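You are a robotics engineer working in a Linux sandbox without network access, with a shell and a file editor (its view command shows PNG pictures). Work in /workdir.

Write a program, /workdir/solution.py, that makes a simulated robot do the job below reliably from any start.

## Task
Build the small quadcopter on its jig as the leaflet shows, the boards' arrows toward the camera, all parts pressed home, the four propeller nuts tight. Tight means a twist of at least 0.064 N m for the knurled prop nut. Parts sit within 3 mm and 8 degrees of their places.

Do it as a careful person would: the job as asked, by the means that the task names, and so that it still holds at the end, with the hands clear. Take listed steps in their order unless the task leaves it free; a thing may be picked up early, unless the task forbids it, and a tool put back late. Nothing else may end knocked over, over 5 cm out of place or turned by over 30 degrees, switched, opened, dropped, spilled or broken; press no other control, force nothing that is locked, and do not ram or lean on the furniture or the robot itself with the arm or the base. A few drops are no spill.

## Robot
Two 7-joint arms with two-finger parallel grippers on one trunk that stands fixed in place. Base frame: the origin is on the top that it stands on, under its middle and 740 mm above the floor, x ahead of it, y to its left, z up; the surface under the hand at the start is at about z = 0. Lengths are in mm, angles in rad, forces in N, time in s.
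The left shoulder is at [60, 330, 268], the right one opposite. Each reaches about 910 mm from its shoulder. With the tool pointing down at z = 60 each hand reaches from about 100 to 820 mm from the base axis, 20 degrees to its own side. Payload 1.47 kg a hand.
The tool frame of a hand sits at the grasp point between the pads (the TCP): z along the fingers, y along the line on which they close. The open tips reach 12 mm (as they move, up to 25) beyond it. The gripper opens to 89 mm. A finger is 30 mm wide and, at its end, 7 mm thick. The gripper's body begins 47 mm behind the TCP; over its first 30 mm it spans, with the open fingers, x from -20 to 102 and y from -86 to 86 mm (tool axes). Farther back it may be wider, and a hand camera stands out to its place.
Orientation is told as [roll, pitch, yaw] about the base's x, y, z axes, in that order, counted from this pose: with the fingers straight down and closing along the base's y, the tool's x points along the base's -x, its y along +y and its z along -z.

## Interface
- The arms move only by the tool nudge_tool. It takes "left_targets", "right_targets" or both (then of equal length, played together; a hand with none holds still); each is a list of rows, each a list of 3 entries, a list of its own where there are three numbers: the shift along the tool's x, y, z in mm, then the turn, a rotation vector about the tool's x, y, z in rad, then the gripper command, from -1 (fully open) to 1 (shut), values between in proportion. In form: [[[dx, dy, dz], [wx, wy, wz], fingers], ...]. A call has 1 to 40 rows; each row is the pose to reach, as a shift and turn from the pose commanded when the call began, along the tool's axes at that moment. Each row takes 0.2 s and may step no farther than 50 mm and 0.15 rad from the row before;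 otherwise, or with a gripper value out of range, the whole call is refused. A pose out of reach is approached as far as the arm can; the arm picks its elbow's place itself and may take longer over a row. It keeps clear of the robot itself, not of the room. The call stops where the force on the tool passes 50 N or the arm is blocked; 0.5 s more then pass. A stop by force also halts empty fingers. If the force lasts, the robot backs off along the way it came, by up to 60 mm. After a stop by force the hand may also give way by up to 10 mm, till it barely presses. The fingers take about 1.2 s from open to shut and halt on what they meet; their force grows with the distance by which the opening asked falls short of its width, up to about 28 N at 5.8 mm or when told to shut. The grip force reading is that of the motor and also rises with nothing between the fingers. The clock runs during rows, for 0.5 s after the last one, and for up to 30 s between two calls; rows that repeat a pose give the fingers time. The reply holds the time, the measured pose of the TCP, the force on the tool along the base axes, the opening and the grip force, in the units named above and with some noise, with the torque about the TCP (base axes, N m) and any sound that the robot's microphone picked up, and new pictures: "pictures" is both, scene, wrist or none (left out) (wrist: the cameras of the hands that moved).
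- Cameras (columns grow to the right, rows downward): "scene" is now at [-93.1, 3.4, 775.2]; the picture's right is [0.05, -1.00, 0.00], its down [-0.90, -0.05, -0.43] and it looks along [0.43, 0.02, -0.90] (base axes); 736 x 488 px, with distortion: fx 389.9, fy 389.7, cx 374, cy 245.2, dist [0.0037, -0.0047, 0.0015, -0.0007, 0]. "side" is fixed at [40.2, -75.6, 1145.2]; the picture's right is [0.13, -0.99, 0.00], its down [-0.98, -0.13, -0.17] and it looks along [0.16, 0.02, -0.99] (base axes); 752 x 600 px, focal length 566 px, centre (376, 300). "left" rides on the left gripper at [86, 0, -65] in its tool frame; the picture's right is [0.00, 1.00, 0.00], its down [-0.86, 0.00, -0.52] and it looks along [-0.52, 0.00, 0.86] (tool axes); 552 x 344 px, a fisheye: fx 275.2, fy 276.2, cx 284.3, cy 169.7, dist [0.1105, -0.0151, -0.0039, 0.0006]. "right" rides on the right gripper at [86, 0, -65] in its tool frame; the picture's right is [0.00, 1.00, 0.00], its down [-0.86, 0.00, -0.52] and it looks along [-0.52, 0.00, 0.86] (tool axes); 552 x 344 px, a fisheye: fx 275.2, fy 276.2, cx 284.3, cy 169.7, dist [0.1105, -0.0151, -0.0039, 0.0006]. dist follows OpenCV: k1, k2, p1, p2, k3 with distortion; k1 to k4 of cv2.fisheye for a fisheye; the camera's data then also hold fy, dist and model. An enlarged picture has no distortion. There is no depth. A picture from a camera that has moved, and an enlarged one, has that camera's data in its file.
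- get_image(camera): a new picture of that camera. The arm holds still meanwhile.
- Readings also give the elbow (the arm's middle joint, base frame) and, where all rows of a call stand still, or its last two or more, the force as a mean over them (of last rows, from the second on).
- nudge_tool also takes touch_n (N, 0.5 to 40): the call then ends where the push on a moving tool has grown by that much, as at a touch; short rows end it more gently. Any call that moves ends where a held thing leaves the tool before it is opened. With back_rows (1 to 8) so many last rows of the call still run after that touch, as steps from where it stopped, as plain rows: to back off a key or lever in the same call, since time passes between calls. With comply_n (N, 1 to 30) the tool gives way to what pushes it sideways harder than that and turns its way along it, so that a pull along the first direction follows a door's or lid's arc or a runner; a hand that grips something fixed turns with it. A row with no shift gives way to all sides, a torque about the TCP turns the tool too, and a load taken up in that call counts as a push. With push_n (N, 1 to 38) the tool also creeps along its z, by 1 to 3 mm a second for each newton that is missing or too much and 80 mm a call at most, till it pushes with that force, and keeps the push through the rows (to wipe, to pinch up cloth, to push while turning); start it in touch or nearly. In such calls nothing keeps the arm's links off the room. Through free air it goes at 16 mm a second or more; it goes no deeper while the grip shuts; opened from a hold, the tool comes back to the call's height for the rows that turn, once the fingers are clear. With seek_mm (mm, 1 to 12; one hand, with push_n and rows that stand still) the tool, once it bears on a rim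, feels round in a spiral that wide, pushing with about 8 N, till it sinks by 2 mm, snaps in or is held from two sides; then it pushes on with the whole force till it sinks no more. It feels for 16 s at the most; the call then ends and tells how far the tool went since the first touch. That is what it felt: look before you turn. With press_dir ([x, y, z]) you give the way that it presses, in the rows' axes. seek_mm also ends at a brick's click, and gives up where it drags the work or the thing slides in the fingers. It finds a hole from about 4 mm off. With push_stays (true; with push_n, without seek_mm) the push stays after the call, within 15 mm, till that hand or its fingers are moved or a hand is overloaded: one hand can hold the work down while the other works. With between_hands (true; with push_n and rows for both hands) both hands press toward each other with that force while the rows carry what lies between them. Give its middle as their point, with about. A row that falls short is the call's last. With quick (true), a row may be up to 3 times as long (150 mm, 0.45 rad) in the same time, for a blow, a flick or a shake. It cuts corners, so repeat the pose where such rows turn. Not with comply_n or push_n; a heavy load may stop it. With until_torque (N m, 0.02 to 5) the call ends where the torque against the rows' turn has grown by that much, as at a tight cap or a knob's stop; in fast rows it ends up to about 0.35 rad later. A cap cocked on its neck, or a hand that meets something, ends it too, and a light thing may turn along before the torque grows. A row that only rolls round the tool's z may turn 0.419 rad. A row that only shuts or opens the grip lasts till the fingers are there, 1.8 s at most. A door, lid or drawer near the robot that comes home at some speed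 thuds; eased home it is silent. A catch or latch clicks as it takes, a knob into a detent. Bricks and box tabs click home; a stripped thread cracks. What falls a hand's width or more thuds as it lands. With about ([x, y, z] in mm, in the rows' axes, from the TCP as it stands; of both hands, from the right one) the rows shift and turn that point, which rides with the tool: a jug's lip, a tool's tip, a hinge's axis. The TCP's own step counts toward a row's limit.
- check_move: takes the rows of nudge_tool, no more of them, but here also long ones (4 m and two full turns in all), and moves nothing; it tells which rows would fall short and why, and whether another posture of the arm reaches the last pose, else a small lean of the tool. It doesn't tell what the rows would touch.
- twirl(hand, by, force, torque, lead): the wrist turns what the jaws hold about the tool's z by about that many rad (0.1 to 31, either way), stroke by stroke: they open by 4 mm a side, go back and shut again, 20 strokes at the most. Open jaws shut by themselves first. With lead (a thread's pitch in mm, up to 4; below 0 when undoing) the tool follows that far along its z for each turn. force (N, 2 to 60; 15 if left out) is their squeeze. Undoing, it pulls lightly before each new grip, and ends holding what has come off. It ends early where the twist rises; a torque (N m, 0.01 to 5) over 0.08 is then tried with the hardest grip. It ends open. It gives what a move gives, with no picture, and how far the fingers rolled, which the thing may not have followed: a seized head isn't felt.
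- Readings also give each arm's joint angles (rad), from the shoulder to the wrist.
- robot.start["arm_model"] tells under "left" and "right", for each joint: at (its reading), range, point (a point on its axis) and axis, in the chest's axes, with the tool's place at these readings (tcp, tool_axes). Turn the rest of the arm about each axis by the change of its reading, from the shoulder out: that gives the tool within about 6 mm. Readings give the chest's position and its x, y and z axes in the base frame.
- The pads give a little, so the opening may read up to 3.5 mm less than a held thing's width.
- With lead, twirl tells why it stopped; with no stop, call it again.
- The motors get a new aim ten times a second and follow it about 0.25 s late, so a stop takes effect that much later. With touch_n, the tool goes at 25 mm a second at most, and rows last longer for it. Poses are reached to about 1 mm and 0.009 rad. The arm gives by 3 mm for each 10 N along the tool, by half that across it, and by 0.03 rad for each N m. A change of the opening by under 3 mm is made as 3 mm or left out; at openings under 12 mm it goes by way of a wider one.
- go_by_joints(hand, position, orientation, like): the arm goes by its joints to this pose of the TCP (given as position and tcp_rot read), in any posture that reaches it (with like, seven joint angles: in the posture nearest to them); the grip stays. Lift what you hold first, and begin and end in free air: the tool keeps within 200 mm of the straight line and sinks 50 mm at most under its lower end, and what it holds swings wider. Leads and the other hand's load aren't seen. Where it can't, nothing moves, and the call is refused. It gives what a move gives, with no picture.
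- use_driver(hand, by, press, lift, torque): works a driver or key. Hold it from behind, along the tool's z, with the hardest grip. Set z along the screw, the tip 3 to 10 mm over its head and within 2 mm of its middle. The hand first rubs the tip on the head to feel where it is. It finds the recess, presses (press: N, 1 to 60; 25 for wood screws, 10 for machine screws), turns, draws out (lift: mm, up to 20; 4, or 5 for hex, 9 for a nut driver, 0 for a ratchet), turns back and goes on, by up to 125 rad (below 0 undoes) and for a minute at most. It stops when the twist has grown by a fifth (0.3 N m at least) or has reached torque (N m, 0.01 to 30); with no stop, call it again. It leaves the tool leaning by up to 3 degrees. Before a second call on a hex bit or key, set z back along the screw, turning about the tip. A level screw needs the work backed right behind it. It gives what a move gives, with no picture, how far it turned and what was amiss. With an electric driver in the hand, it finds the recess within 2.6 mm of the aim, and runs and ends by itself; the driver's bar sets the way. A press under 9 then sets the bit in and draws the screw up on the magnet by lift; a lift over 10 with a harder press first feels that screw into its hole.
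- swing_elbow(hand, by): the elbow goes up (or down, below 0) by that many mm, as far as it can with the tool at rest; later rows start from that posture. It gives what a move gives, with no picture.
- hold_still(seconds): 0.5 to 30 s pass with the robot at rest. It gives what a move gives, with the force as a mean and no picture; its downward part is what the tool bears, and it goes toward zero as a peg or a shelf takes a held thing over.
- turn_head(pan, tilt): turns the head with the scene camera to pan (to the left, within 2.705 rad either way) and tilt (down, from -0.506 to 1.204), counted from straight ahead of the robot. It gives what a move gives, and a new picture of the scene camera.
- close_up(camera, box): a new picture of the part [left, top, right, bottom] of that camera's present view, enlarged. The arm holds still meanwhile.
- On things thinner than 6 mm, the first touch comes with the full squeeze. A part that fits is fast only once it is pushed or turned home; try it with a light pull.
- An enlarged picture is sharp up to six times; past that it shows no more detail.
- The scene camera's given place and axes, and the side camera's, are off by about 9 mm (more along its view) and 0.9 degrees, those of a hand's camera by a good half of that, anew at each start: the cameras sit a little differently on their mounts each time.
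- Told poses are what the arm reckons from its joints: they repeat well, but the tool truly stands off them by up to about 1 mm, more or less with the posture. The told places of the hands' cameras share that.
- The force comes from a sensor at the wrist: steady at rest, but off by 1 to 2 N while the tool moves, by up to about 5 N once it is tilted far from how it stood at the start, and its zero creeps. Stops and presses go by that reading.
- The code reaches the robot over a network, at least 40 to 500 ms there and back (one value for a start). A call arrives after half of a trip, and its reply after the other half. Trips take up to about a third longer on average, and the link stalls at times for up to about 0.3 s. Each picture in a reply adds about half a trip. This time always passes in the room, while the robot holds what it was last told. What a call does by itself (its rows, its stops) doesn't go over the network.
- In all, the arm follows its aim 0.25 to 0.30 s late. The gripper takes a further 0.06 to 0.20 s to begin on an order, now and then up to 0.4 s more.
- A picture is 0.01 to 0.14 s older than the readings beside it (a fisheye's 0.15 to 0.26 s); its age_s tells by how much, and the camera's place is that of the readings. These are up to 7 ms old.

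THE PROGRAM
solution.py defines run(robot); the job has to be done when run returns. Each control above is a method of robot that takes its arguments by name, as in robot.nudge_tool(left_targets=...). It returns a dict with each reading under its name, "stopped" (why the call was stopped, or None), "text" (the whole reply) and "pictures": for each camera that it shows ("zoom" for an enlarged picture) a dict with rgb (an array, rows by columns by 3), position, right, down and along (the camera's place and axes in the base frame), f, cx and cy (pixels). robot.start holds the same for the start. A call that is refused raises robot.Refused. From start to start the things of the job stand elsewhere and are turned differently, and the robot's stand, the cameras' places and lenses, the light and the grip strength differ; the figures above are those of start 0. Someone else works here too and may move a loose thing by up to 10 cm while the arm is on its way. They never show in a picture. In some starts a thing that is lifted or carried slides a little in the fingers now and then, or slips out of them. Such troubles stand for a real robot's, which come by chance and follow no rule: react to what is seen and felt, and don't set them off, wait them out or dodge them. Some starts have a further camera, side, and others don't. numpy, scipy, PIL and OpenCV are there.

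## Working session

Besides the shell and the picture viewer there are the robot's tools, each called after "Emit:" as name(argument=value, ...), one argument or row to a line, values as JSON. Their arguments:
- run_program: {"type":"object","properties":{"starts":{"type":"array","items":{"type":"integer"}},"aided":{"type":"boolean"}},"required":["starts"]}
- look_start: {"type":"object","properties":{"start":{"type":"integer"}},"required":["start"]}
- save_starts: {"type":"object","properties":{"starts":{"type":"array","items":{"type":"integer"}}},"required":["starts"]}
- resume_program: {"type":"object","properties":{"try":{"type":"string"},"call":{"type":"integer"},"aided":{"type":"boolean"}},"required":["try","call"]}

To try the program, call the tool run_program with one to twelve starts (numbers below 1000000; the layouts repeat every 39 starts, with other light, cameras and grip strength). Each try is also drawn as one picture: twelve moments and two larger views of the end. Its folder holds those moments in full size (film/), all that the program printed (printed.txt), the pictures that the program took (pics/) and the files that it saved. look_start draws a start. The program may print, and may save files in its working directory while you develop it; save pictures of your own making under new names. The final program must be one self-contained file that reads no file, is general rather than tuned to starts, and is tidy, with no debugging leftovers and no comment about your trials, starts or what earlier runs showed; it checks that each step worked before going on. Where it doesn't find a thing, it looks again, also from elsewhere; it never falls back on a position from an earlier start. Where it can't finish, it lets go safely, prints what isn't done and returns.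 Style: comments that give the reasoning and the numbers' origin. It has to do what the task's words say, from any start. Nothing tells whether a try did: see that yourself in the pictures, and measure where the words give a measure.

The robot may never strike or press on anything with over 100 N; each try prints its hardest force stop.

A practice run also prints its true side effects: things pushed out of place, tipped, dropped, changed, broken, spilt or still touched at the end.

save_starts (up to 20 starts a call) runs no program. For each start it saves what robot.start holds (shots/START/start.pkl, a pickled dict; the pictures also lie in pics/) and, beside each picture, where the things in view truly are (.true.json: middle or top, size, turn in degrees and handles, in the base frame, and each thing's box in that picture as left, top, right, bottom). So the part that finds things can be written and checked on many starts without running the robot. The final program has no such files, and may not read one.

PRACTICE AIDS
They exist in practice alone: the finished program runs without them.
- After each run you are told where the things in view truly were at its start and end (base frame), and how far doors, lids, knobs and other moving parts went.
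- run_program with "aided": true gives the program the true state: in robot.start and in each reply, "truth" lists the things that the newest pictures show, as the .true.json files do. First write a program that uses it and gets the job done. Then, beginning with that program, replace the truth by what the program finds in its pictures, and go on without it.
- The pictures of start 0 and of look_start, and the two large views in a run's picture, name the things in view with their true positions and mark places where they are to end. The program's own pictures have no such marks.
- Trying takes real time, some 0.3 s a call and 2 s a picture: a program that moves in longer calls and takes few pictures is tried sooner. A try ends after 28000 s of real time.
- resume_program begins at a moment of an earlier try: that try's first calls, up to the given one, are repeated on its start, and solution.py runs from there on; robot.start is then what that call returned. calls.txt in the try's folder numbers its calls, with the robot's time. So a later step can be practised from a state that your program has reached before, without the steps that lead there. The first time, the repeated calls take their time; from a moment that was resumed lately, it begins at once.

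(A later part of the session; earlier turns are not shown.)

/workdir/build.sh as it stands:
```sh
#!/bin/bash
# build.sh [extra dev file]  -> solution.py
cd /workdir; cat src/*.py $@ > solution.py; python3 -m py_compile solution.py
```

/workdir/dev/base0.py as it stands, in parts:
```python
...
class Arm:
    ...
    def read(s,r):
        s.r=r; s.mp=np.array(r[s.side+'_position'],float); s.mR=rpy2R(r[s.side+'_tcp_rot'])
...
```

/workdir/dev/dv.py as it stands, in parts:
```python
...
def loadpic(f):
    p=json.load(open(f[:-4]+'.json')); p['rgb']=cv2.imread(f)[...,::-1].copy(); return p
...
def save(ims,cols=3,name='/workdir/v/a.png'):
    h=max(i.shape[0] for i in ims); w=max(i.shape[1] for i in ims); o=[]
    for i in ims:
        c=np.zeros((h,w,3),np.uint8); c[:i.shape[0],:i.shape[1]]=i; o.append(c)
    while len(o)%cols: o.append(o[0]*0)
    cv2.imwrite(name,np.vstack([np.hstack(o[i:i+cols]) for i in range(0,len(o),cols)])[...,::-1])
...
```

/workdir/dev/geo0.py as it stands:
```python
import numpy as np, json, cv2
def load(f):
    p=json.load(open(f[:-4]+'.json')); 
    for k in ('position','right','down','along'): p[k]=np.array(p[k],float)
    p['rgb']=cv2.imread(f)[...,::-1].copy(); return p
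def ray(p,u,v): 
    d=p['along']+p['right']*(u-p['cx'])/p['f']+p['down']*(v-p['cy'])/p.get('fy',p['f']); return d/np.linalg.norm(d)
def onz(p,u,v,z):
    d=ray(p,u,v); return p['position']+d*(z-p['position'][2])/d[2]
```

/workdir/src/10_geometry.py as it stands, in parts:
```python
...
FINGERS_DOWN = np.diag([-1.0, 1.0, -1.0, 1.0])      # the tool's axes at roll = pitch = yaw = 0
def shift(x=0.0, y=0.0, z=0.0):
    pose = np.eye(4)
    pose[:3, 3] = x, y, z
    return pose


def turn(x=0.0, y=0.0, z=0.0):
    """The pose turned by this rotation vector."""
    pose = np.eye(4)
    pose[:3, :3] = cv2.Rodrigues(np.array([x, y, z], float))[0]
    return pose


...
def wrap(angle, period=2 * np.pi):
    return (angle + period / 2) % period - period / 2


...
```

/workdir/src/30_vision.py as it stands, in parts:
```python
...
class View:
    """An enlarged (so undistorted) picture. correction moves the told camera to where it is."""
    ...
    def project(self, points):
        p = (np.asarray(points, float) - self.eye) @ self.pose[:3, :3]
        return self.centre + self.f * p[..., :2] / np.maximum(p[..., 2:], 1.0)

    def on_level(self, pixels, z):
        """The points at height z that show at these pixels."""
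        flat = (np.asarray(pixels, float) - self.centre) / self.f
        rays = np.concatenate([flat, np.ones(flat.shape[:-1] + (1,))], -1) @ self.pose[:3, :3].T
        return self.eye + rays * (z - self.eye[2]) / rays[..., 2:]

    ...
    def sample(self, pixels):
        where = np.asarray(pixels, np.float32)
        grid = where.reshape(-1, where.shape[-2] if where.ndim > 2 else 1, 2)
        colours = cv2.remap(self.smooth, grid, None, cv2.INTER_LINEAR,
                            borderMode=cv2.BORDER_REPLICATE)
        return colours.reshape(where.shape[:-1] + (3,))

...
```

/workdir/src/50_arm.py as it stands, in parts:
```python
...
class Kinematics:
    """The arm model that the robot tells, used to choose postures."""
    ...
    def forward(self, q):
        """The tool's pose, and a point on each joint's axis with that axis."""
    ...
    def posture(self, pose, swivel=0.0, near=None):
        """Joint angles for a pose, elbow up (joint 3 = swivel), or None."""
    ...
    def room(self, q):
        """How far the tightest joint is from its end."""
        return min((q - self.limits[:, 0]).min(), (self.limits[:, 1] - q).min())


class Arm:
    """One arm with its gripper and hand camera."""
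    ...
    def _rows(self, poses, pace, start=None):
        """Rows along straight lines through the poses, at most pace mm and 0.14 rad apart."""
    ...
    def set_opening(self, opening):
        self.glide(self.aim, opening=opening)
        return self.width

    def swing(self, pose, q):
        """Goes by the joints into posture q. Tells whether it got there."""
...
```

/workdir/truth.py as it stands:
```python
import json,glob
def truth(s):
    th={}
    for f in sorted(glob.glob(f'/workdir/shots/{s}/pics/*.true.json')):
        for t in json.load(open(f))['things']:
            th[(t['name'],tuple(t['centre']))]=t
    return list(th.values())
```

View /workdir/v/a.png

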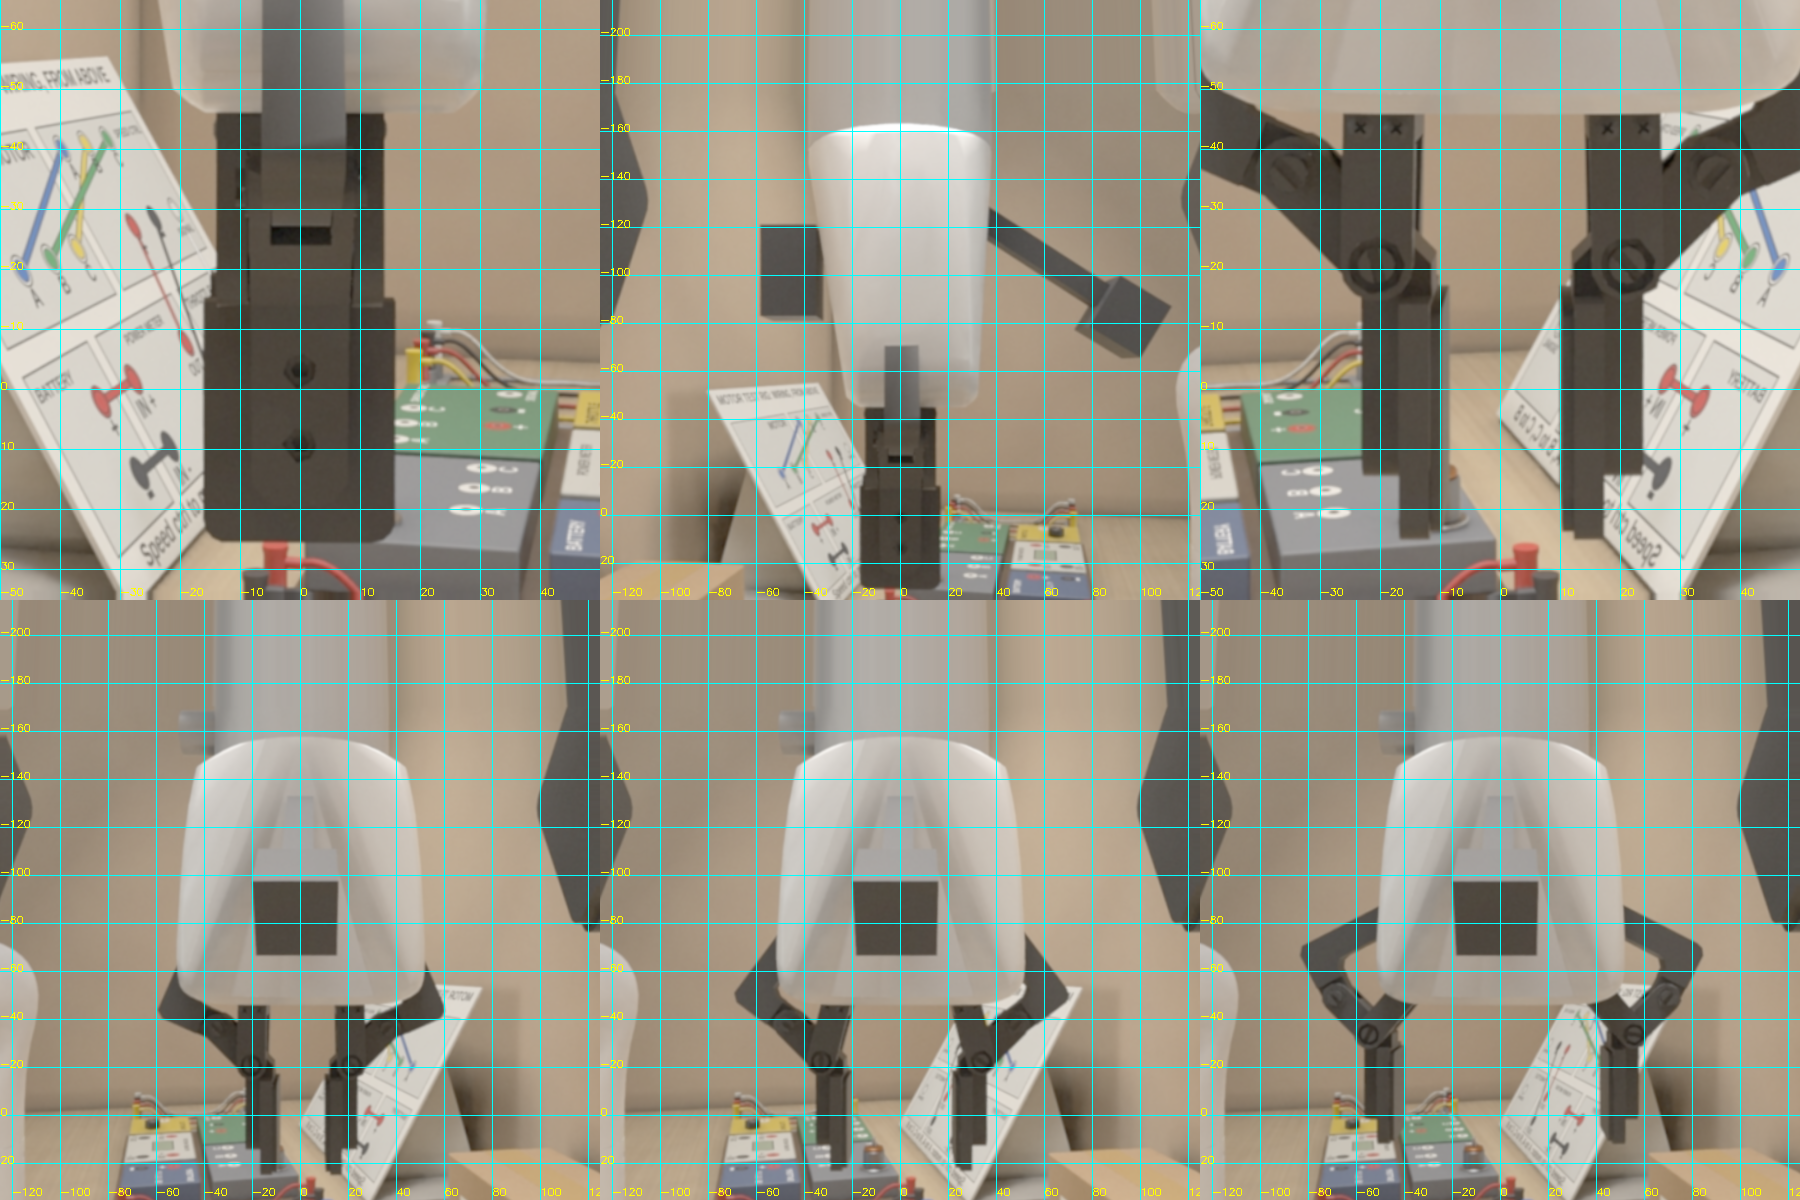

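```bash
cd /workdir
cat dev/top0.py; cat > dev/stats.py <<'EOF'
import sys; sys.path.insert(0,'/workdir')
from truth import truth
import numpy as np
for s in range(39):
    T=truth(s); o=[]
    for t in T:
        c=np.array(t['centre'][:2]); d=min(np.linalg.norm(c-[60,330]),np.linalg.norm(c-[60,-330])); p=np.linalg.norm(c)
        if d<200 or p<150 or c[0]>560 or abs(c[1])>620: o.append(f"{t['name'].split()[0][:5]}{'G' if 'guard' in t['name'] else ''}({c[0]:.0f},{c[1]:.0f})b{d:.0f}")
    print(s,len(T),' '.join(o))
EOF
python3 dev/stats.py
```

```text
import sys,glob; sys.path.insert(0,'dev')
from geo0 import *
def top(run,res=2.0):
    xs=np.arange(760,-80,-res); ys=np.arange(800,-560,-res)
    X,Y=np.meshgrid(xs,ys,indexing='ij'); P=np.stack([X,Y,X*0+5],-1)
    out=np.zeros(X.shape+(3,),np.uint8)
    for f in sorted(glob.glob(run+'/pics/*scene.png'))[-1:]+sorted(glob.glob(run+'/pics/*zoom.png')):
        p=load(f); d=P-p['position']; z=d@p['along']
        u=p['cx']+p['f']*(d@p['right'])/z; v=p['cy']+p['f']*(d@p['down'])/z
        im=cv2.remap(cv2.GaussianBlur(p['rgb'],(0,0),.7),u.astype('f4'),v.astype('f4'),1); h,w=p['rgb'].shape[:2]
        m=(u>0)&(v>0)&(u<w-1)&(v<h-1); out[m]=im[m]
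    return out
if __name__=='__main__':
    ims=[top(f'runs/007_start{s}',2.4) for s in range(12)]
    cv2.imwrite('v/a.png',np.vstack([np.hstack(ims[i:i+3]) for i in range(0,12,3)])[...,::-1])
0 16 speed(58,-86)b244 fligh(64,-219)b111 video(180,-185)b188 batte(573,241)b521 propeG(174,170)b196
1 16 video(205,338)b145 camer(100,65)b268 batte(597,502)b564
2 16 camer(241,-286)b186 anten(151,-259)b115 knurl(168,-222)b153 propeG(206,401)b162
3 16 speed(247,-279)b194 camer(156,-196)b165 propeG(213,202)b199 knurl(93,-50)b282 knurl(-4,-224)b124
4 16 speed(235,-316)b176 fligh(74,-173)b158 knurl(127,-65)b273 propeG(256,329)b196
5 16 batte(618,499)b583 knurl(202,222)b178
6 16 speed(92,-110)b222 video(180,274)b132 recei(235,250)b192 batte(626,492)b589 propeG(262,656)b384
7 16 fligh(89,58)b274 batte(601,473)b560 propeG(232,367)b176
8 16 recei(81,-107)b224 batte(629,491)b591 anten(119,-64)b272 propeG(282,622)b367
9 16 camer(59,116)b214 batte(632,509)b599
10 16 batte(576,471)b535 knurl(71,98)b232
11 16 batte(607,461)b562 small(224,253)b181 propeG(307,629)b388
12 16 speed(-6,-211)b136 fligh(23,-415)b93 recei(121,-188)b155 anten(198,-187)b199 knurl(144,-399)b109 knurl(156,-348)b98
13 16 camer(204,253)b163 batte(618,508)b586
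14 16 fligh(87,-30)b301 camer(111,71)b264 batte(597,482)b558 knurl(203,255)b161 propeG(372,626)b430
15 16 video(195,237)b164 batte(601,473)b560 propeG(201,372)b147
16 16 recei(180,253)b143 batte(628,484)b589 propeG(166,471)b176
17 16 video(145,263)b108 recei(201,234)b171 batte(610,504)b577
18 16 speed(242,-275)b190 fligh(68,-150)b180 camer(215,-367)b159 propeG(214,361)b157
19 16 speed(137,-154)b192 fligh(146,10)b331 camer(146,-250)b117 anten(212,-216)b190 propeG(213,226)b185 knurl(256,-296)b199 knurl(15,-207)b131
20 16 speed(237,378)b183 batte(611,512)b580 propeG(206,466)b200 propeG(276,651)b387 knurl(119,176)b165
21 16 batte(568,293)b509 propeG(243,257)b197 knurl(144,-198)b156 propeG(239,410)b196 knurl(252,-302)b194
22 16 speed(214,-258)b170 video(137,-179)b169 knurl(102,-245)b95
23 16 fligh(23,-90)b243 camer(135,-33)b306 knurl(207,-247)b169
24 16 speed(253,314)b194 video(127,227)b123 batte(578,475)b538
25 16 batte(601,501)b567 propeG(212,249)b172
26 16 speed(131,198)b150 video(107,93)b242 small(172,-222)b156 knurl(83,-156)b176
27 16 batte(599,478)b559 anten(146,32)b310 propeG(219,378)b166
28 16 fligh(119,-244)b104 camer(211,-336)b151 batte(561,249)b508 anten(158,-240)b133 propeG(216,361)b159
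29 16 speed(-2,-217)b129 fligh(191,-251)b153 video(104,31)b302 propeG(227,321)b167
30 16 speed(146,-15)b327 fligh(204,-277)b153 video(75,-197)b134 camer(156,-219)b147 anten(193,-334)b133 propeG(221,361)b164
31 16 video(126,-51)b287 batte(625,481)b585
32 16 batte(592,503)b559 knurl(169,232)b147
33 16 fligh(146,-215)b144 video(94,-38)b294 camer(188,222)b167
34 16 fligh(45,92)b238 video(99,-27)b305 camer(227,330)b167 batte(602,515)b573
35 16 video(90,51)b281 batte(626,511)b594 anten(117,24)b311
36 16 speed(185,306)b127 video(154,199)b161 recei(70,9)b321
37 16 speed(204,268)b157 video(79,179)b152 batte(605,507)b573 propeG(167,467)b174 propeG(315,650)b409
38 16 video(63,157)b173 batte(601,473)b560 propeG(223,302)b165
```

```bash
cd /workdir; cat > dev/kin1.py <<'EOF'
exec(open('/workdir/dev/dv.py').read())
S=pickle.load(open('shots/0/start.pkl','rb'))
K={s:Kinematics(S['arm_model'][s],np.array(S['chest position'])) for s in ('left','right')}
k=K['right']
if __name__=='__main__':
    print(k.limits.T); T,p,a=k.forward(np.zeros(7)); print(T); print(np.c_[p-k.base,a])
    print(S['text'][-1500:] if 'text' in S else S.keys())
    for r in (95,110,130,160,200):
      for ln in (0,.25,.5):
        T=shift(60+r,-330,27)@turn(y=ln)@turn(z=0)@FINGERS_DOWN
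        q=k.posture(T); q2=k.posture(T,near=[0,-.3,0,2.6,np.pi,-.3,0]) 
        print(r,ln,q,q2)
EOF
python3 dev/kin1.py; cat runs/005_start0/printed.txt | cut -c1-400 | head -30
```

```text
[[-3.05 -2.02 -3.05 -0.05 -3.05 -1.66 -3.05]
 [ 3.05  2.06  3.05  3.16  3.05  3.11  3.05]]
[[  -1.      0.      0.    -40.73]
 [  -0.     -1.      0.   -330.01]
 [   0.      0.      1.   1150.33]
 [   0.      0.      0.      1.  ]]
[[   0.      0.    268.      0.      0.      1.  ]
 [   0.      0.    268.      0.      1.      0.  ]
 [   0.11    0.    561.05    0.     -0.      1.  ]
 [  52.61   -0.02  561.04    0.      1.     -0.  ]
 [ -24.77   -0.01  903.51    0.      0.      1.  ]
 [ -24.77   -0.01  903.51   -0.      1.     -0.  ]
 [-100.77   -0.01 1000.53    0.      0.      1.  ]]
time_s: 0.0
left_position: [374.4, 115.1, 324.1]
left_tcp_rot: [0.0, 0.0, 0.002]
left_ft_force: [0.0, 0.0, 0.0]
left_wrist_torque: [0.0, 0.0, 0.0]
left_grip_width: 88.9
left_gripper_force: 0.0
left_joint angles: [1.061, -0.363, -0.382, 2.1, -0.136, 1.384, -2.414]
left_elbow: [48.0, 391.2, 559.0]
right_position: [414.0, -207.3, 310.6]
right_tcp_rot: [0.0, 0.0, 0.0]
right_ft_force: [0.0, 0.0, 0.0]
right_wrist_torque: [0.0, 0.0, 0.0]
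right_grip_width: 88.9
right_gripper_force: 0.0
right_joint angles: [1.393, -0.581, -0.817, 2.138, -0.415, 1.438, -2.417]
right_elbow: [75.0, -465.1, 532.9]
chest position: [0.0, -0.0, 268.0]
chest axes: [[1.0, 0.0004, 0.0], [-0.0004, 1.0, 0.0], [0.0, 0.0, 1.0]]
head pan, tilt: [0.052, 1.122]
95 0 None [ 0.   -0.26  0.    3.03  3.14 -0.37  0.  ]
95 0.25 [ 0.   -0.96  0.    3.34 -0.    1.01 -3.14] [ 0.    0.05  0.    2.83  3.14 -0.51  0.  ]
95 0.5 [ 0.   -0.41  0.    3.11 -0.    0.94  3.14] [ 0.    0.32  0.    2.64  3.14 -0.68  0.  ]
110 0 None [ 0.   -0.21  0.    2.98  3.14 -0.37  0.  ]
110 0.25 [ 0.   -0.79  0.    3.28 -0.    0.89  3.14] [ 0.    0.08  0.    2.78  3.14 -0.53  0.  ]
110 0.5 [ 0.   -0.34  0.    3.06  0.    0.92 -3.14] [ 0.    0.34  0.    2.59  3.14 -0.71  0.  ]
130 0 [ 0.   -1.61  0.    3.51 -0.    1.25 -3.14] [ 0.   -0.14  0.    2.92  3.14 -0.37  0.  ]
130 0.25 [ 0.   -0.62  0.    3.21 -0.    0.8   3.14] [ 0.    0.13  0.    2.71  3.14 -0.55  0.  ]
130 0.5 [ 0.   -0.26  0.    3.   -0.    0.9   3.14] [ 0.    0.38  0.    2.52  3.14 -0.74  0.  ]
160 0 [ 0.   -0.83  0.    3.34 -0.    0.63 -3.14] [ 0.   -0.05  0.    2.81  3.14 -0.38  0.  ]
160 0.25 [ 0.   -0.44  0.    3.11 -0.    0.72  3.14] [ 0.    0.2   0.    2.61  3.14 -0.58  0.  ]
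160 0.5 [ 0.   -0.15  0.    2.9  -0.    0.9  -3.14] [ 0.    0.43  0.    2.41  3.14 -0.8   0.  ]
200 0 [ 0.   -0.49  0.    3.19 -0.    0.44 -3.14] [ 0.    0.06  0.    2.68  3.14 -0.41  0.  ]
200 0.25 [ 0.   -0.26  0.    2.98 -0.    0.68  3.14] [ 0.    0.28  0.    2.47  3.14 -0.64  0.  ]
200 0.5 [ 0.   -0.03  0.    2.76 -0.    0.91 -3.14] [ 0.    0.51  0.    2.26  3.14 -0.87  0.  ]
/workdir/runs/005_start0 2 ['Refused', 'start']
right [([64, -219, 150], [0.0, 0.0, 0.0]), ([64, -219, 20], [0.0, 0.0, 0.0])] 1.38
    {'stopped': None, 'text': "right hand would fall short: row 1, 2 (row 1: the arm would meet the robot's body; short by 81.0 mm and 0.0 rad; no clear posture reaches the last pose from here)", 'right hand would fall short': "row 1, 2 (row 1: the arm would meet the robot's body; short by 81.0 mm and 0.0 rad; no clear posture reaches the last pose from here)", 'pictures': {}}
right [([64, -219, 150], [0.0, 0.0, 1.5]), ([64, -219, 20], [0.0, 0.0, 1.5])] 1.48
    {'stopped': None, 'text': "right hand would fall short: row 1, 2 (row 1: the arm would meet the robot's body; short by 146.0 mm and 0.576 rad; no clear posture reaches the last pose from here)", 'right hand would fall short': "row 1, 2 (row 1: the arm would meet the robot's body; short by 146.0 mm and 0.576 rad; no clear posture reaches the last pose from here)", 'pictures': {}}
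right [([64, -219, 150], [0.0, 0.0, 3.0]), ([64, -219, 20], [0.0, 0.0, 3.0])] 1.96
    {'stopped': None, 'text': 'right hand would fall short: row 1, 2 (row 1: joint 2, 7 at its end (1 is at the shoulder); short by 115.0 mm and 0.89 rad; no clear posture reaches the last pose from here)', 'right hand would fall short': 'row 1, 2 (row 1: joint 2, 7 at its end (1 is at the shoulder); short by 115.0 mm and 0.89 rad; no clear posture reaches the last pose from here)', 'pictures': {}
right [([64, -219, 150], [0.0, 0.0, -1.5]), ([64, -219, 20], [0.0, 0.0, -1.5])] 1.52
    {'stopped': None, 'text': "right hand would fall short: row 1, 2 (row 1: the arm would meet the robot's body; short by 52.0 mm and 0.209 rad; no clear posture reaches the last pose from here; it does with the tool turned by [-0.175, -0.192, 0.0] rad about the base axes)", 'right hand would fall short': "row 1, 2 (row 1: the arm would meet the robot's body; short by 52.0 mm and 0.209 rad; no cl
right [([58, -86, 150], [0.0, 0.0, 0.0]), ([58, -86, 20], [0.0, 0.0, 0.0])] 1.86
    {'stopped': None, 'text': 'every row is in reach', 'every row is in reach': '', 'pictures': {}}
right [([58, -86, 150], [0.0, 0.0, 1.5]), ([58, -86, 20], [0.0, 0.0, 1.5])] 0.34
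    {'stopped': None, 'text': 'every row is in reach', 'every row is in reach': '', 'pictures': {}}
right [([58, -86, 150], [0.0, 0.0, 3.0]), ([58, -86, 20], [0.0, 0.0, 3.0])] 1.38
    {'stopped': None, 'text': 'right hand would fall short: row 1, 2 (row 1: joint 2, 7 at its end (1 is at the shoulder); short by 67.0 mm and 0.506 rad; another posture of the arm reaches the last pose)', 'right hand would fall short': 'row 1, 2 (row 1: joint 2, 7 at its end (1 is at the shoulder); short by 67.0 mm and 0.506 rad; another posture of the arm reaches the last pose)', 'pictures': {}
right [([58, -86, 150], [0.0, 0.0, -1.5]), ([58, -86, 20], [0.0, 0.0, -1.5])] 0.55
    {'stopped': None, 'text': 'every row is in reach', 'every row is in reach': '', 'pictures': {}}
left [([300, 0, 150], [0.0, 0.0, 0.0]), ([64, -219, 150], [0.0, 0.0, 0.0]), ([64, -219, 20], [0.0, 0.0, 0.0])] 2.85
    {'stopped': None, 'text': 'left hand would fall short: row 2, 3 (row 2: the arm would meet the other arm; short by 47.0 mm and 0.0 rad; no clear posture reaches the last pose from here)', 'left hand would fall short': 'row 2, 3 (row 2: the arm would meet the other arm; short by 47.0 mm and 0.0 rad; no clear posture reaches the last pose from here)', 'pictures': {}}
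left [([300, 0, 150], [0.0, 0.0, 1.5]), ([64, -219, 150], [0.0, 0.0, 1.5]), ([64, -219, 20], [0.0, 0.0, 1.5])] 1.34
    {'stopped': None, 'text': 'left hand would fall short: row 2, 3 (row 2: the arm would meet the other arm; short by 66.0 mm and 0.0 rad; no clear posture reaches the last pose from here)', 'left hand would fall short': 'row 2, 3 (row 2: the arm would meet the other arm; short by 66.0 mm and 0.0 rad; no clear posture reaches the last pose from here)', 'pictures': {}}
left [([300, 0, 150], [0.0, 0.0, 3.0]), ([64, -219, 150], [0.0, 0.0, 3.0]), ([64, -219, 20], [0.0, 0.0, 3.0])] 1.59
    {'stopped': None, 'text': 'left hand would fall short: row 2, 3 (row 2: the arm would meet the other arm; short by 50.0 mm and 0.0 rad; no clear posture reaches the last pose from here)', 'left hand would fall short': 'row 2, 3 (row 2: the arm would meet the other arm; short by 50.0 mm and 0.0 rad; no clear posture reaches the last pose from here)', 'pictures': {}}
left [([300, 0, 150], [0.0, 0.0, -1.5]), ([64, -219, 150], [0.0, 0.0, -1.5]), ([64, -219, 20], [0.0, 0.0, -1.5])] 1.83
    {'stopped': None, 'text': 'left hand would fall short: row 2, 3 (row 2: joint 1 at its end (1 is at the shoulder); short by 154.0 mm and 0.0 rad; no clear posture reaches the last pose from here; it does with the tool turned by [-0.175, -0.192, 0.0] rad about the base axes)', 'left hand would fall short': 'row 2, 3 (row 2: joint 1 at its end (1 is at the shoulder); short by 154.0 mm and 0.0 ra
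time_s: 12.9
left_position: [300.4, 449.9, 329.7]
left_tcp_rot: [0.0, 0.0, 0.002]
left_ft_force: [0.1, 0.0, 0.1]
left_wrist_torque: [0.01, 0.01, 0.0]
```

```bash
cd /workdir; cat > dev/exp2.py <<'EOF'


import time,re
def run(robot):
    L,R=Arm(robot,'left'),Arm(robot,'right')
    A=R; A.set_opening(44); az=np.radians(60); B=shift(*A.kin.base)@turn(z=az)
    def pose(r,z,ln,yaw): return B@shift(r,0,z)@turn(z=yaw)@turn(y=ln if np.cos(yaw)>-2 else -ln)@turn(z=np.pi)@FINGERS_DOWN
    for flip in (0,1):
        for yaw in (.15,.78,1.57):
            for ln in ((0,.2,.35,.5) if yaw<1 else (0,)):
                H=pose(270,150,ln,yaw); best=None
                for sw in ((0,) if not flip else (.3,-.3,.6,-.6)):
                    for s5 in (1,-1):
                        q=A.kin.posture(H,near=[az*A.kin.axes[0,2]-sw,.3,sw,2.4,s5*2.8,-.6,np.pi*s5] if flip else None)
                        if q is None: continue
                        q[[4,6]]=wrap(q[[4,6]]); room=A.kin.room(q)
                        if best is None or room>best[0]: best=room,q
                if best is None or best[0]<0: print('noik',flip,yaw,ln,best); continue
                ok=A.swing(H,best[1]); t=time.time()
                rows=A._rows([pose(270,30,ln,yaw),pose(60,30,ln,yaw)],1000)
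                txt=robot.check_move(right_targets=rows)['text']
                print(flip,yaw,ln,ok,np.round(best[1],2),np.round(A.q,2),txt[27:],round(time.time()-t,1))
EOF
./build.sh dev/exp2.py
```

```text
(no output)
```

Emit:
run_program(
  starts=[0],
)

```text
start 0: the program ran to its end; ended at 48 s after 29 calls; force stops 0; side effects: none; picture: runs/009_start0/film.png
truly, at the start (base frame, mm): speed control board middle [58.0, -86.0, 5.0], turned -132.0 degrees; flight control board middle [64.0, -219.0, 5.0], turned 56.0 degrees; video board middle [180.0, -185.0, 5.0], turned 27.0 degrees; orange propeller middle [368.0, -204.0, 20.0], turned 7.0 degrees; teal propeller middle [381.0, -303.0, 20.0], turned 7.0 degrees; orange propeller middle [387.0, -353.0, 20.0], turned 7.0 degrees; teal propeller middle [374.0, -254.0, 20.0], turned 7.0 degrees; camera middle [274.0, 144.0, 11.0], turned 113.0 degrees; receiver middle [205.0, -15.0, 6.0], turned -14.0 degrees; battery deck middle [573.0, 241.0, 7.0], turned 2.0 degrees; small battery middle [391.0, -121.0, 12.0], turned 172.0 degrees; antenna middle [417.0, -432.0, 12.0], turned -65.0 degrees; propeller guard middle [174.0, 170.0, 15.0], turned -81.0 degrees; knurled prop nut middle [197.0, 43.0, 7.0], turned -115.0 degrees; propeller guard middle [288.0, 374.0, 15.0], turned 131.0 degrees; knurled prop nut middle [273.0, -215.0, 7.0], turned -170.0 degrees
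truly, at the end (base frame, mm): speed control board middle [58.0, -86.0, 5.0], turned -132.0 degrees; flight control board middle [64.0, -219.0, 5.0], turned 56.0 degrees; video board middle [180.0, -185.0, 5.0], turned 27.0 degrees; orange propeller middle [368.0, -204.0, 20.0], turned 7.0 degrees; teal propeller middle [381.0, -303.0, 20.0], turned 7.0 degrees; orange propeller middle [387.0, -353.0, 20.0], turned 7.0 degrees; teal propeller middle [374.0, -254.0, 20.0], turned 7.0 degrees; camera middle [274.0, 144.0, 11.0], turned 113.0 degrees; receiver middle [205.0, -15.0, 6.0], turned -14.0 degrees; battery deck middle [573.0, 241.0, 7.0], turned 2.0 degrees; small battery middle [391.0, -121.0, 12.0], turned 172.0 degrees; antenna middle [417.0, -432.0, 12.0], turned -65.0 degrees; propeller guard middle [174.0, 170.0, 15.0], turned -81.0 degrees; knurled prop nut middle [197.0, 43.0, 7.0], turned -115.0 degrees; propeller guard middle [288.0, 374.0, 15.0], turned 131.0 degrees; knurled prop nut middle [273.0, -215.0, 7.0], turned -170.0 degrees
1.18 -0.35  0.02  2.61 -0.21  1.18 -0.52] : row 2 (row 2: joint 4 at its end (1 is at the shoulder); short by 42.0 mm and 0.0 rad; no clear posture reaches the last pose from here) 1.1
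0 0.78 0.5 True [ 1.26 -0.23  0.    2.51 -0.27  1.3  -0.43] [ 1.18 -0.23  0.08  2.51 -0.26  1.29 -0.45] : row 2 (row 2: the arm would meet the robot's body; short by 42.0 mm and 0.0 rad; no clear posture reaches the last pose from here) 0.9
0 1.57 0 True [ 1.05 -0.62  0.    2.83 -0.    0.94 -1.57] [ 1.05 -0.62 -0.    2.82  0.    0.94 -1.57] : row 2 (row 2: the arm would meet the robot's body; short by 126.0 mm and 0.0 rad; no clear posture reaches the last pose from here) 1.6
noik 1 0.15 0 (np.float64(-0.03662481010002683), array([ 1.6753905 , -0.0678167 , -0.6       ,  2.34333801,  3.09095481,
       -0.85304115,  3.05375417]))
noik 1 0.15 0.2 (np.float64(-0.028805945066890715), array([ 0.79616859,  0.13068115,  0.3       ,  2.19086192,  3.07340875,
       -1.02603603,  3.08313595]))
1 0.15 0.35 True [ 1.6   0.3  -0.6   2.08 -3.04 -1.16  2.87] [ 1.6   0.3  -0.6   2.08 -3.03 -1.16  2.86] : row 2 (row 2: the arm would meet the robot's body; short by 29.0 mm and 0.0 rad; no clear posture reaches the last pose from here) 1.6
1 0.15 0.5 True [ 0.62  0.44  0.6   1.99  2.91 -1.3  -2.98] [ 0.55  0.47  0.7   1.99  2.87 -1.31 -2.93] : row 2 (row 2: the arm would meet the robot's body; short by 28.0 mm and 0.0 rad; no clear posture reaches the last pose from here) 1.5
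noik 1 0.78 0 (np.float64(-0.03781454880773705), array([ 1.6730491 , -0.06553791, -0.6       ,  2.34122801,  3.09214455,
       -0.85476697,  2.4207548 ]))
1 0.78 0.2 True [ 0.61  0.1   0.6   2.24  2.94 -1.    2.66] [ 0.75  0.1   0.46  2.23  2.95 -1.    2.64] : row 2 (row 2: the arm would meet the robot's body; short by 43.0 mm and 0.0 rad; no clear posture reaches the last pose from here) 1.6
1 0.78 0.35 True [ 0.72  0.23  0.6   2.16  2.81 -1.12  2.83] [ 0.72  0.23  0.59  2.16  2.81 -1.12  2.83] : row 2 (row 2: the arm would meet the robot's body; short by 42.0 mm and 0.0 rad; no clear posture reaches the last pose from here) 0.7
1 0.78 0.5 True [ 1.04  0.33  0.3   2.08  2.8  -1.22  2.86] [ 1.03  0.33  0.31  2.08  2.8  -1.23  2.86] : row 2 (row 2: the arm would meet the robot's body; short by 42.0 mm and 0.0 rad; no clear posture reaches the last pose from here) 0.7
noik 1 1.57 0 (np.float64(-0.03826953808871281), array([ 1.67282541, -0.06515186, -0.6       ,  2.34090039,  3.09259954,
       -0.85486675,  1.63030869]))
```

```bash
cd /workdir; head -8 runs/009_start0/printed.txt | cut -c1-260
```

```text
0 0.15 0 True [ 1.05 -0.62  0.    2.83 -0.    0.94 -0.15] [ 1.04 -0.62  0.    2.83 -0.    0.94 -0.15] : row 2 (row 2: the arm would meet the robot's body; short by 125.0 mm and 0.0 rad; no clear posture reaches the last pose from here) 2.0
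0 0.15 0.2 True [ 1.07 -0.43  0.    2.66 -0.03  1.11 -0.11] [ 1.04 -0.43  0.03  2.66 -0.02  1.1  -0.12] : row 2 (row 2: joint 4 at its end (1 is at the shoulder); short by 70.0 mm and 0.0 rad; no clear posture reaches the last pose from here) 0.8
0 0.15 0.35 True [ 1.08 -0.29  0.    2.54 -0.04  1.24 -0.1 ] [ 1.03 -0.29  0.04  2.54 -0.03  1.23 -0.11] : row 2 (row 2: the arm would meet the robot's body; short by 29.0 mm and 0.0 rad; no clear posture reaches the last pose from here) 0.8
0 0.15 0.5 True [ 1.09 -0.15  0.    2.42 -0.05  1.36 -0.08] [ 1.03 -0.14  0.06  2.42 -0.05  1.36 -0.09] : row 2 (row 2: the arm would meet the robot's body; short by 28.0 mm and 0.0 rad; no clear posture reaches the last pose from here) 0.9
0 0.78 0 True [ 1.05 -0.62  0.    2.83 -0.    0.94 -0.78] [ 1.04 -0.62  0.01  2.83  0.01  0.94 -0.79] : row 2 (row 2: the arm would meet the robot's body; short by 126.0 mm and 0.0 rad; no clear posture reaches the last pose from here) 1.6
0 0.78 0.2 True [ 1.14 -0.47  0.    2.7  -0.14  1.07 -0.61] [ 1.12 -0.47  0.02  2.7  -0.13  1.07 -0.62] : row 2 (row 2: joint 4 at its end (1 is at the shoulder); short by 84.0 mm and 0.0 rad; no clear posture reaches the last pose from here) 0.9
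0 0.78 0.35 True [ 1.21 -0.35  0.    2.61 -0.22  1.18 -0.51] [ 1.18 -0.35  0.02  2.61 -0.21  1.18 -0.52] : row 2 (row 2: joint 4 at its end (1 is at the shoulder); short by 42.0 mm and 0.0 rad; no clear posture reaches the last pose from here) 1.1
0 0.78 0.5 True [ 1.26 -0.23  0.    2.51 -0.27  1.3  -0.43] [ 1.18 -0.23  0.08  2.51 -0.26  1.29 -0.45] : row 2 (row 2: the arm would meet the robot's body; short by 42.0 mm and 0.0 rad; no clear posture reaches the last pose from here) 0.9
```

```bash
cd /workdir
cat > dev/chroma.py <<'EOF'
exec(open('/workdir/dev/dv.py').read())
sys.path.insert(0,'.'); from truth import truth
ims=[]
for s in range(12):
    V=[View(loadpic(f)) for f in sorted(glob.glob(f'runs/007_start{s}/pics/*zoom.png'))]
    if s==0: print([(round(v.f),v.on_level([[0,0],[735,0],[735,485],[0,485]],0)[:,:2].round().tolist()) for v in V])
    row=[]
    T=truth(s); seen=set()
    for t in sorted(T,key=lambda t:t['name']):
        if t['name'] in seen: continue
        seen.add(t['name']); c=np.array(t['centre'])
        v=min(V,key=lambda v:np.abs((v.project(c)-v.centre)/v.centre).max())
        g=np.stack(np.meshgrid(np.arange(-55,55,1.),np.arange(-55,55,1.)),-1); P=c+np.stack([-g[...,1],-g[...,0],0*g[...,0]],-1)
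        row.append(np.clip(v.sample(v.project(P)),0,255).astype(np.uint8))
    while len(row)<12: row.append(row[0]*0)
    ims+=row
save(ims,12)
EOF
python3 dev/chroma.py
```

```text
[(1017, [[797.0, 851.0], [838.0, 55.0], [261.0, 24.0], [229.0, 639.0]]), (1020, [[243.0, 643.0], [275.0, 25.0], [-93.0, 6.0], [-119.0, 508.0]]), (1015, [[838.0, 82.0], [880.0, -715.0], [292.0, -571.0], [260.0, 45.0]]), (1021, [[273.0, 45.0], [306.0, -572.0], [-67.0, -481.0], [-94.0, 22.0]])]
```

View /workdir/v/a.png

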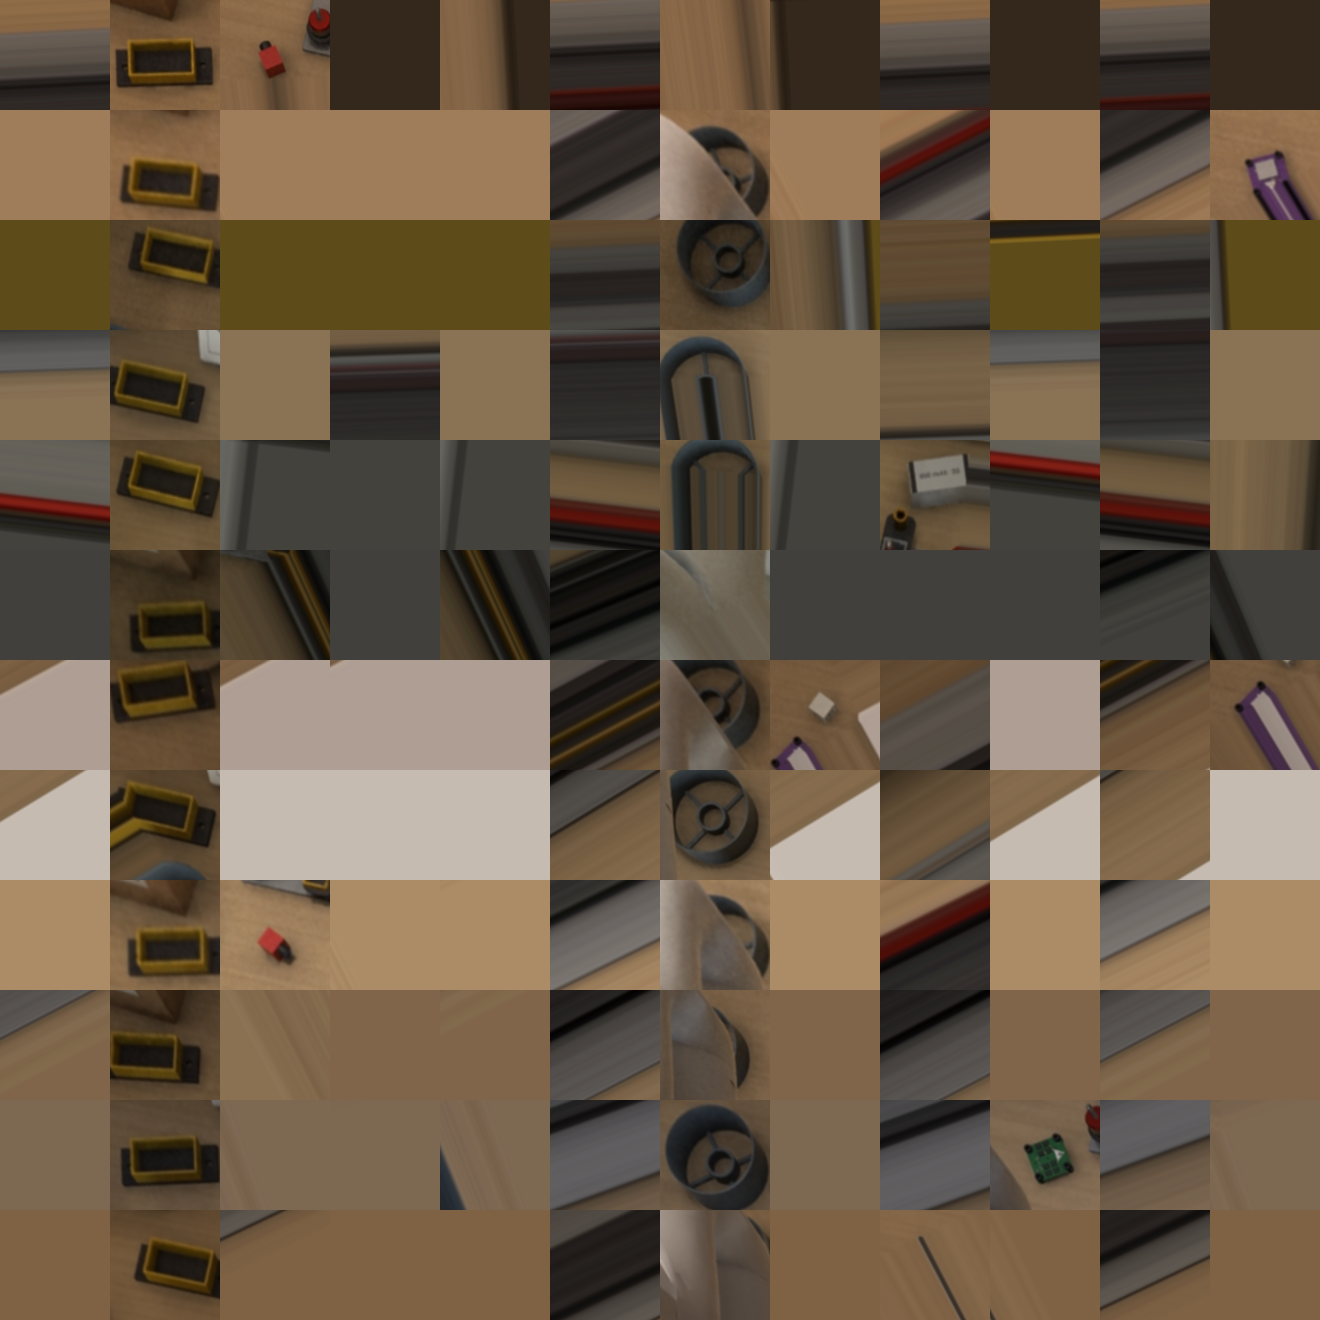

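```bash
cd /workdir; sed -i 's|(v.project(c)-v.centre)/v.centre|(v.project(c)-v.size/2)/v.size|' dev/chroma.py; python3 dev/chroma.py >/dev/null; python3 dev/top0.py; cp v/a.png v/b.png; python3 dev/chroma.py > /dev/null
```

```text
(no output)
```

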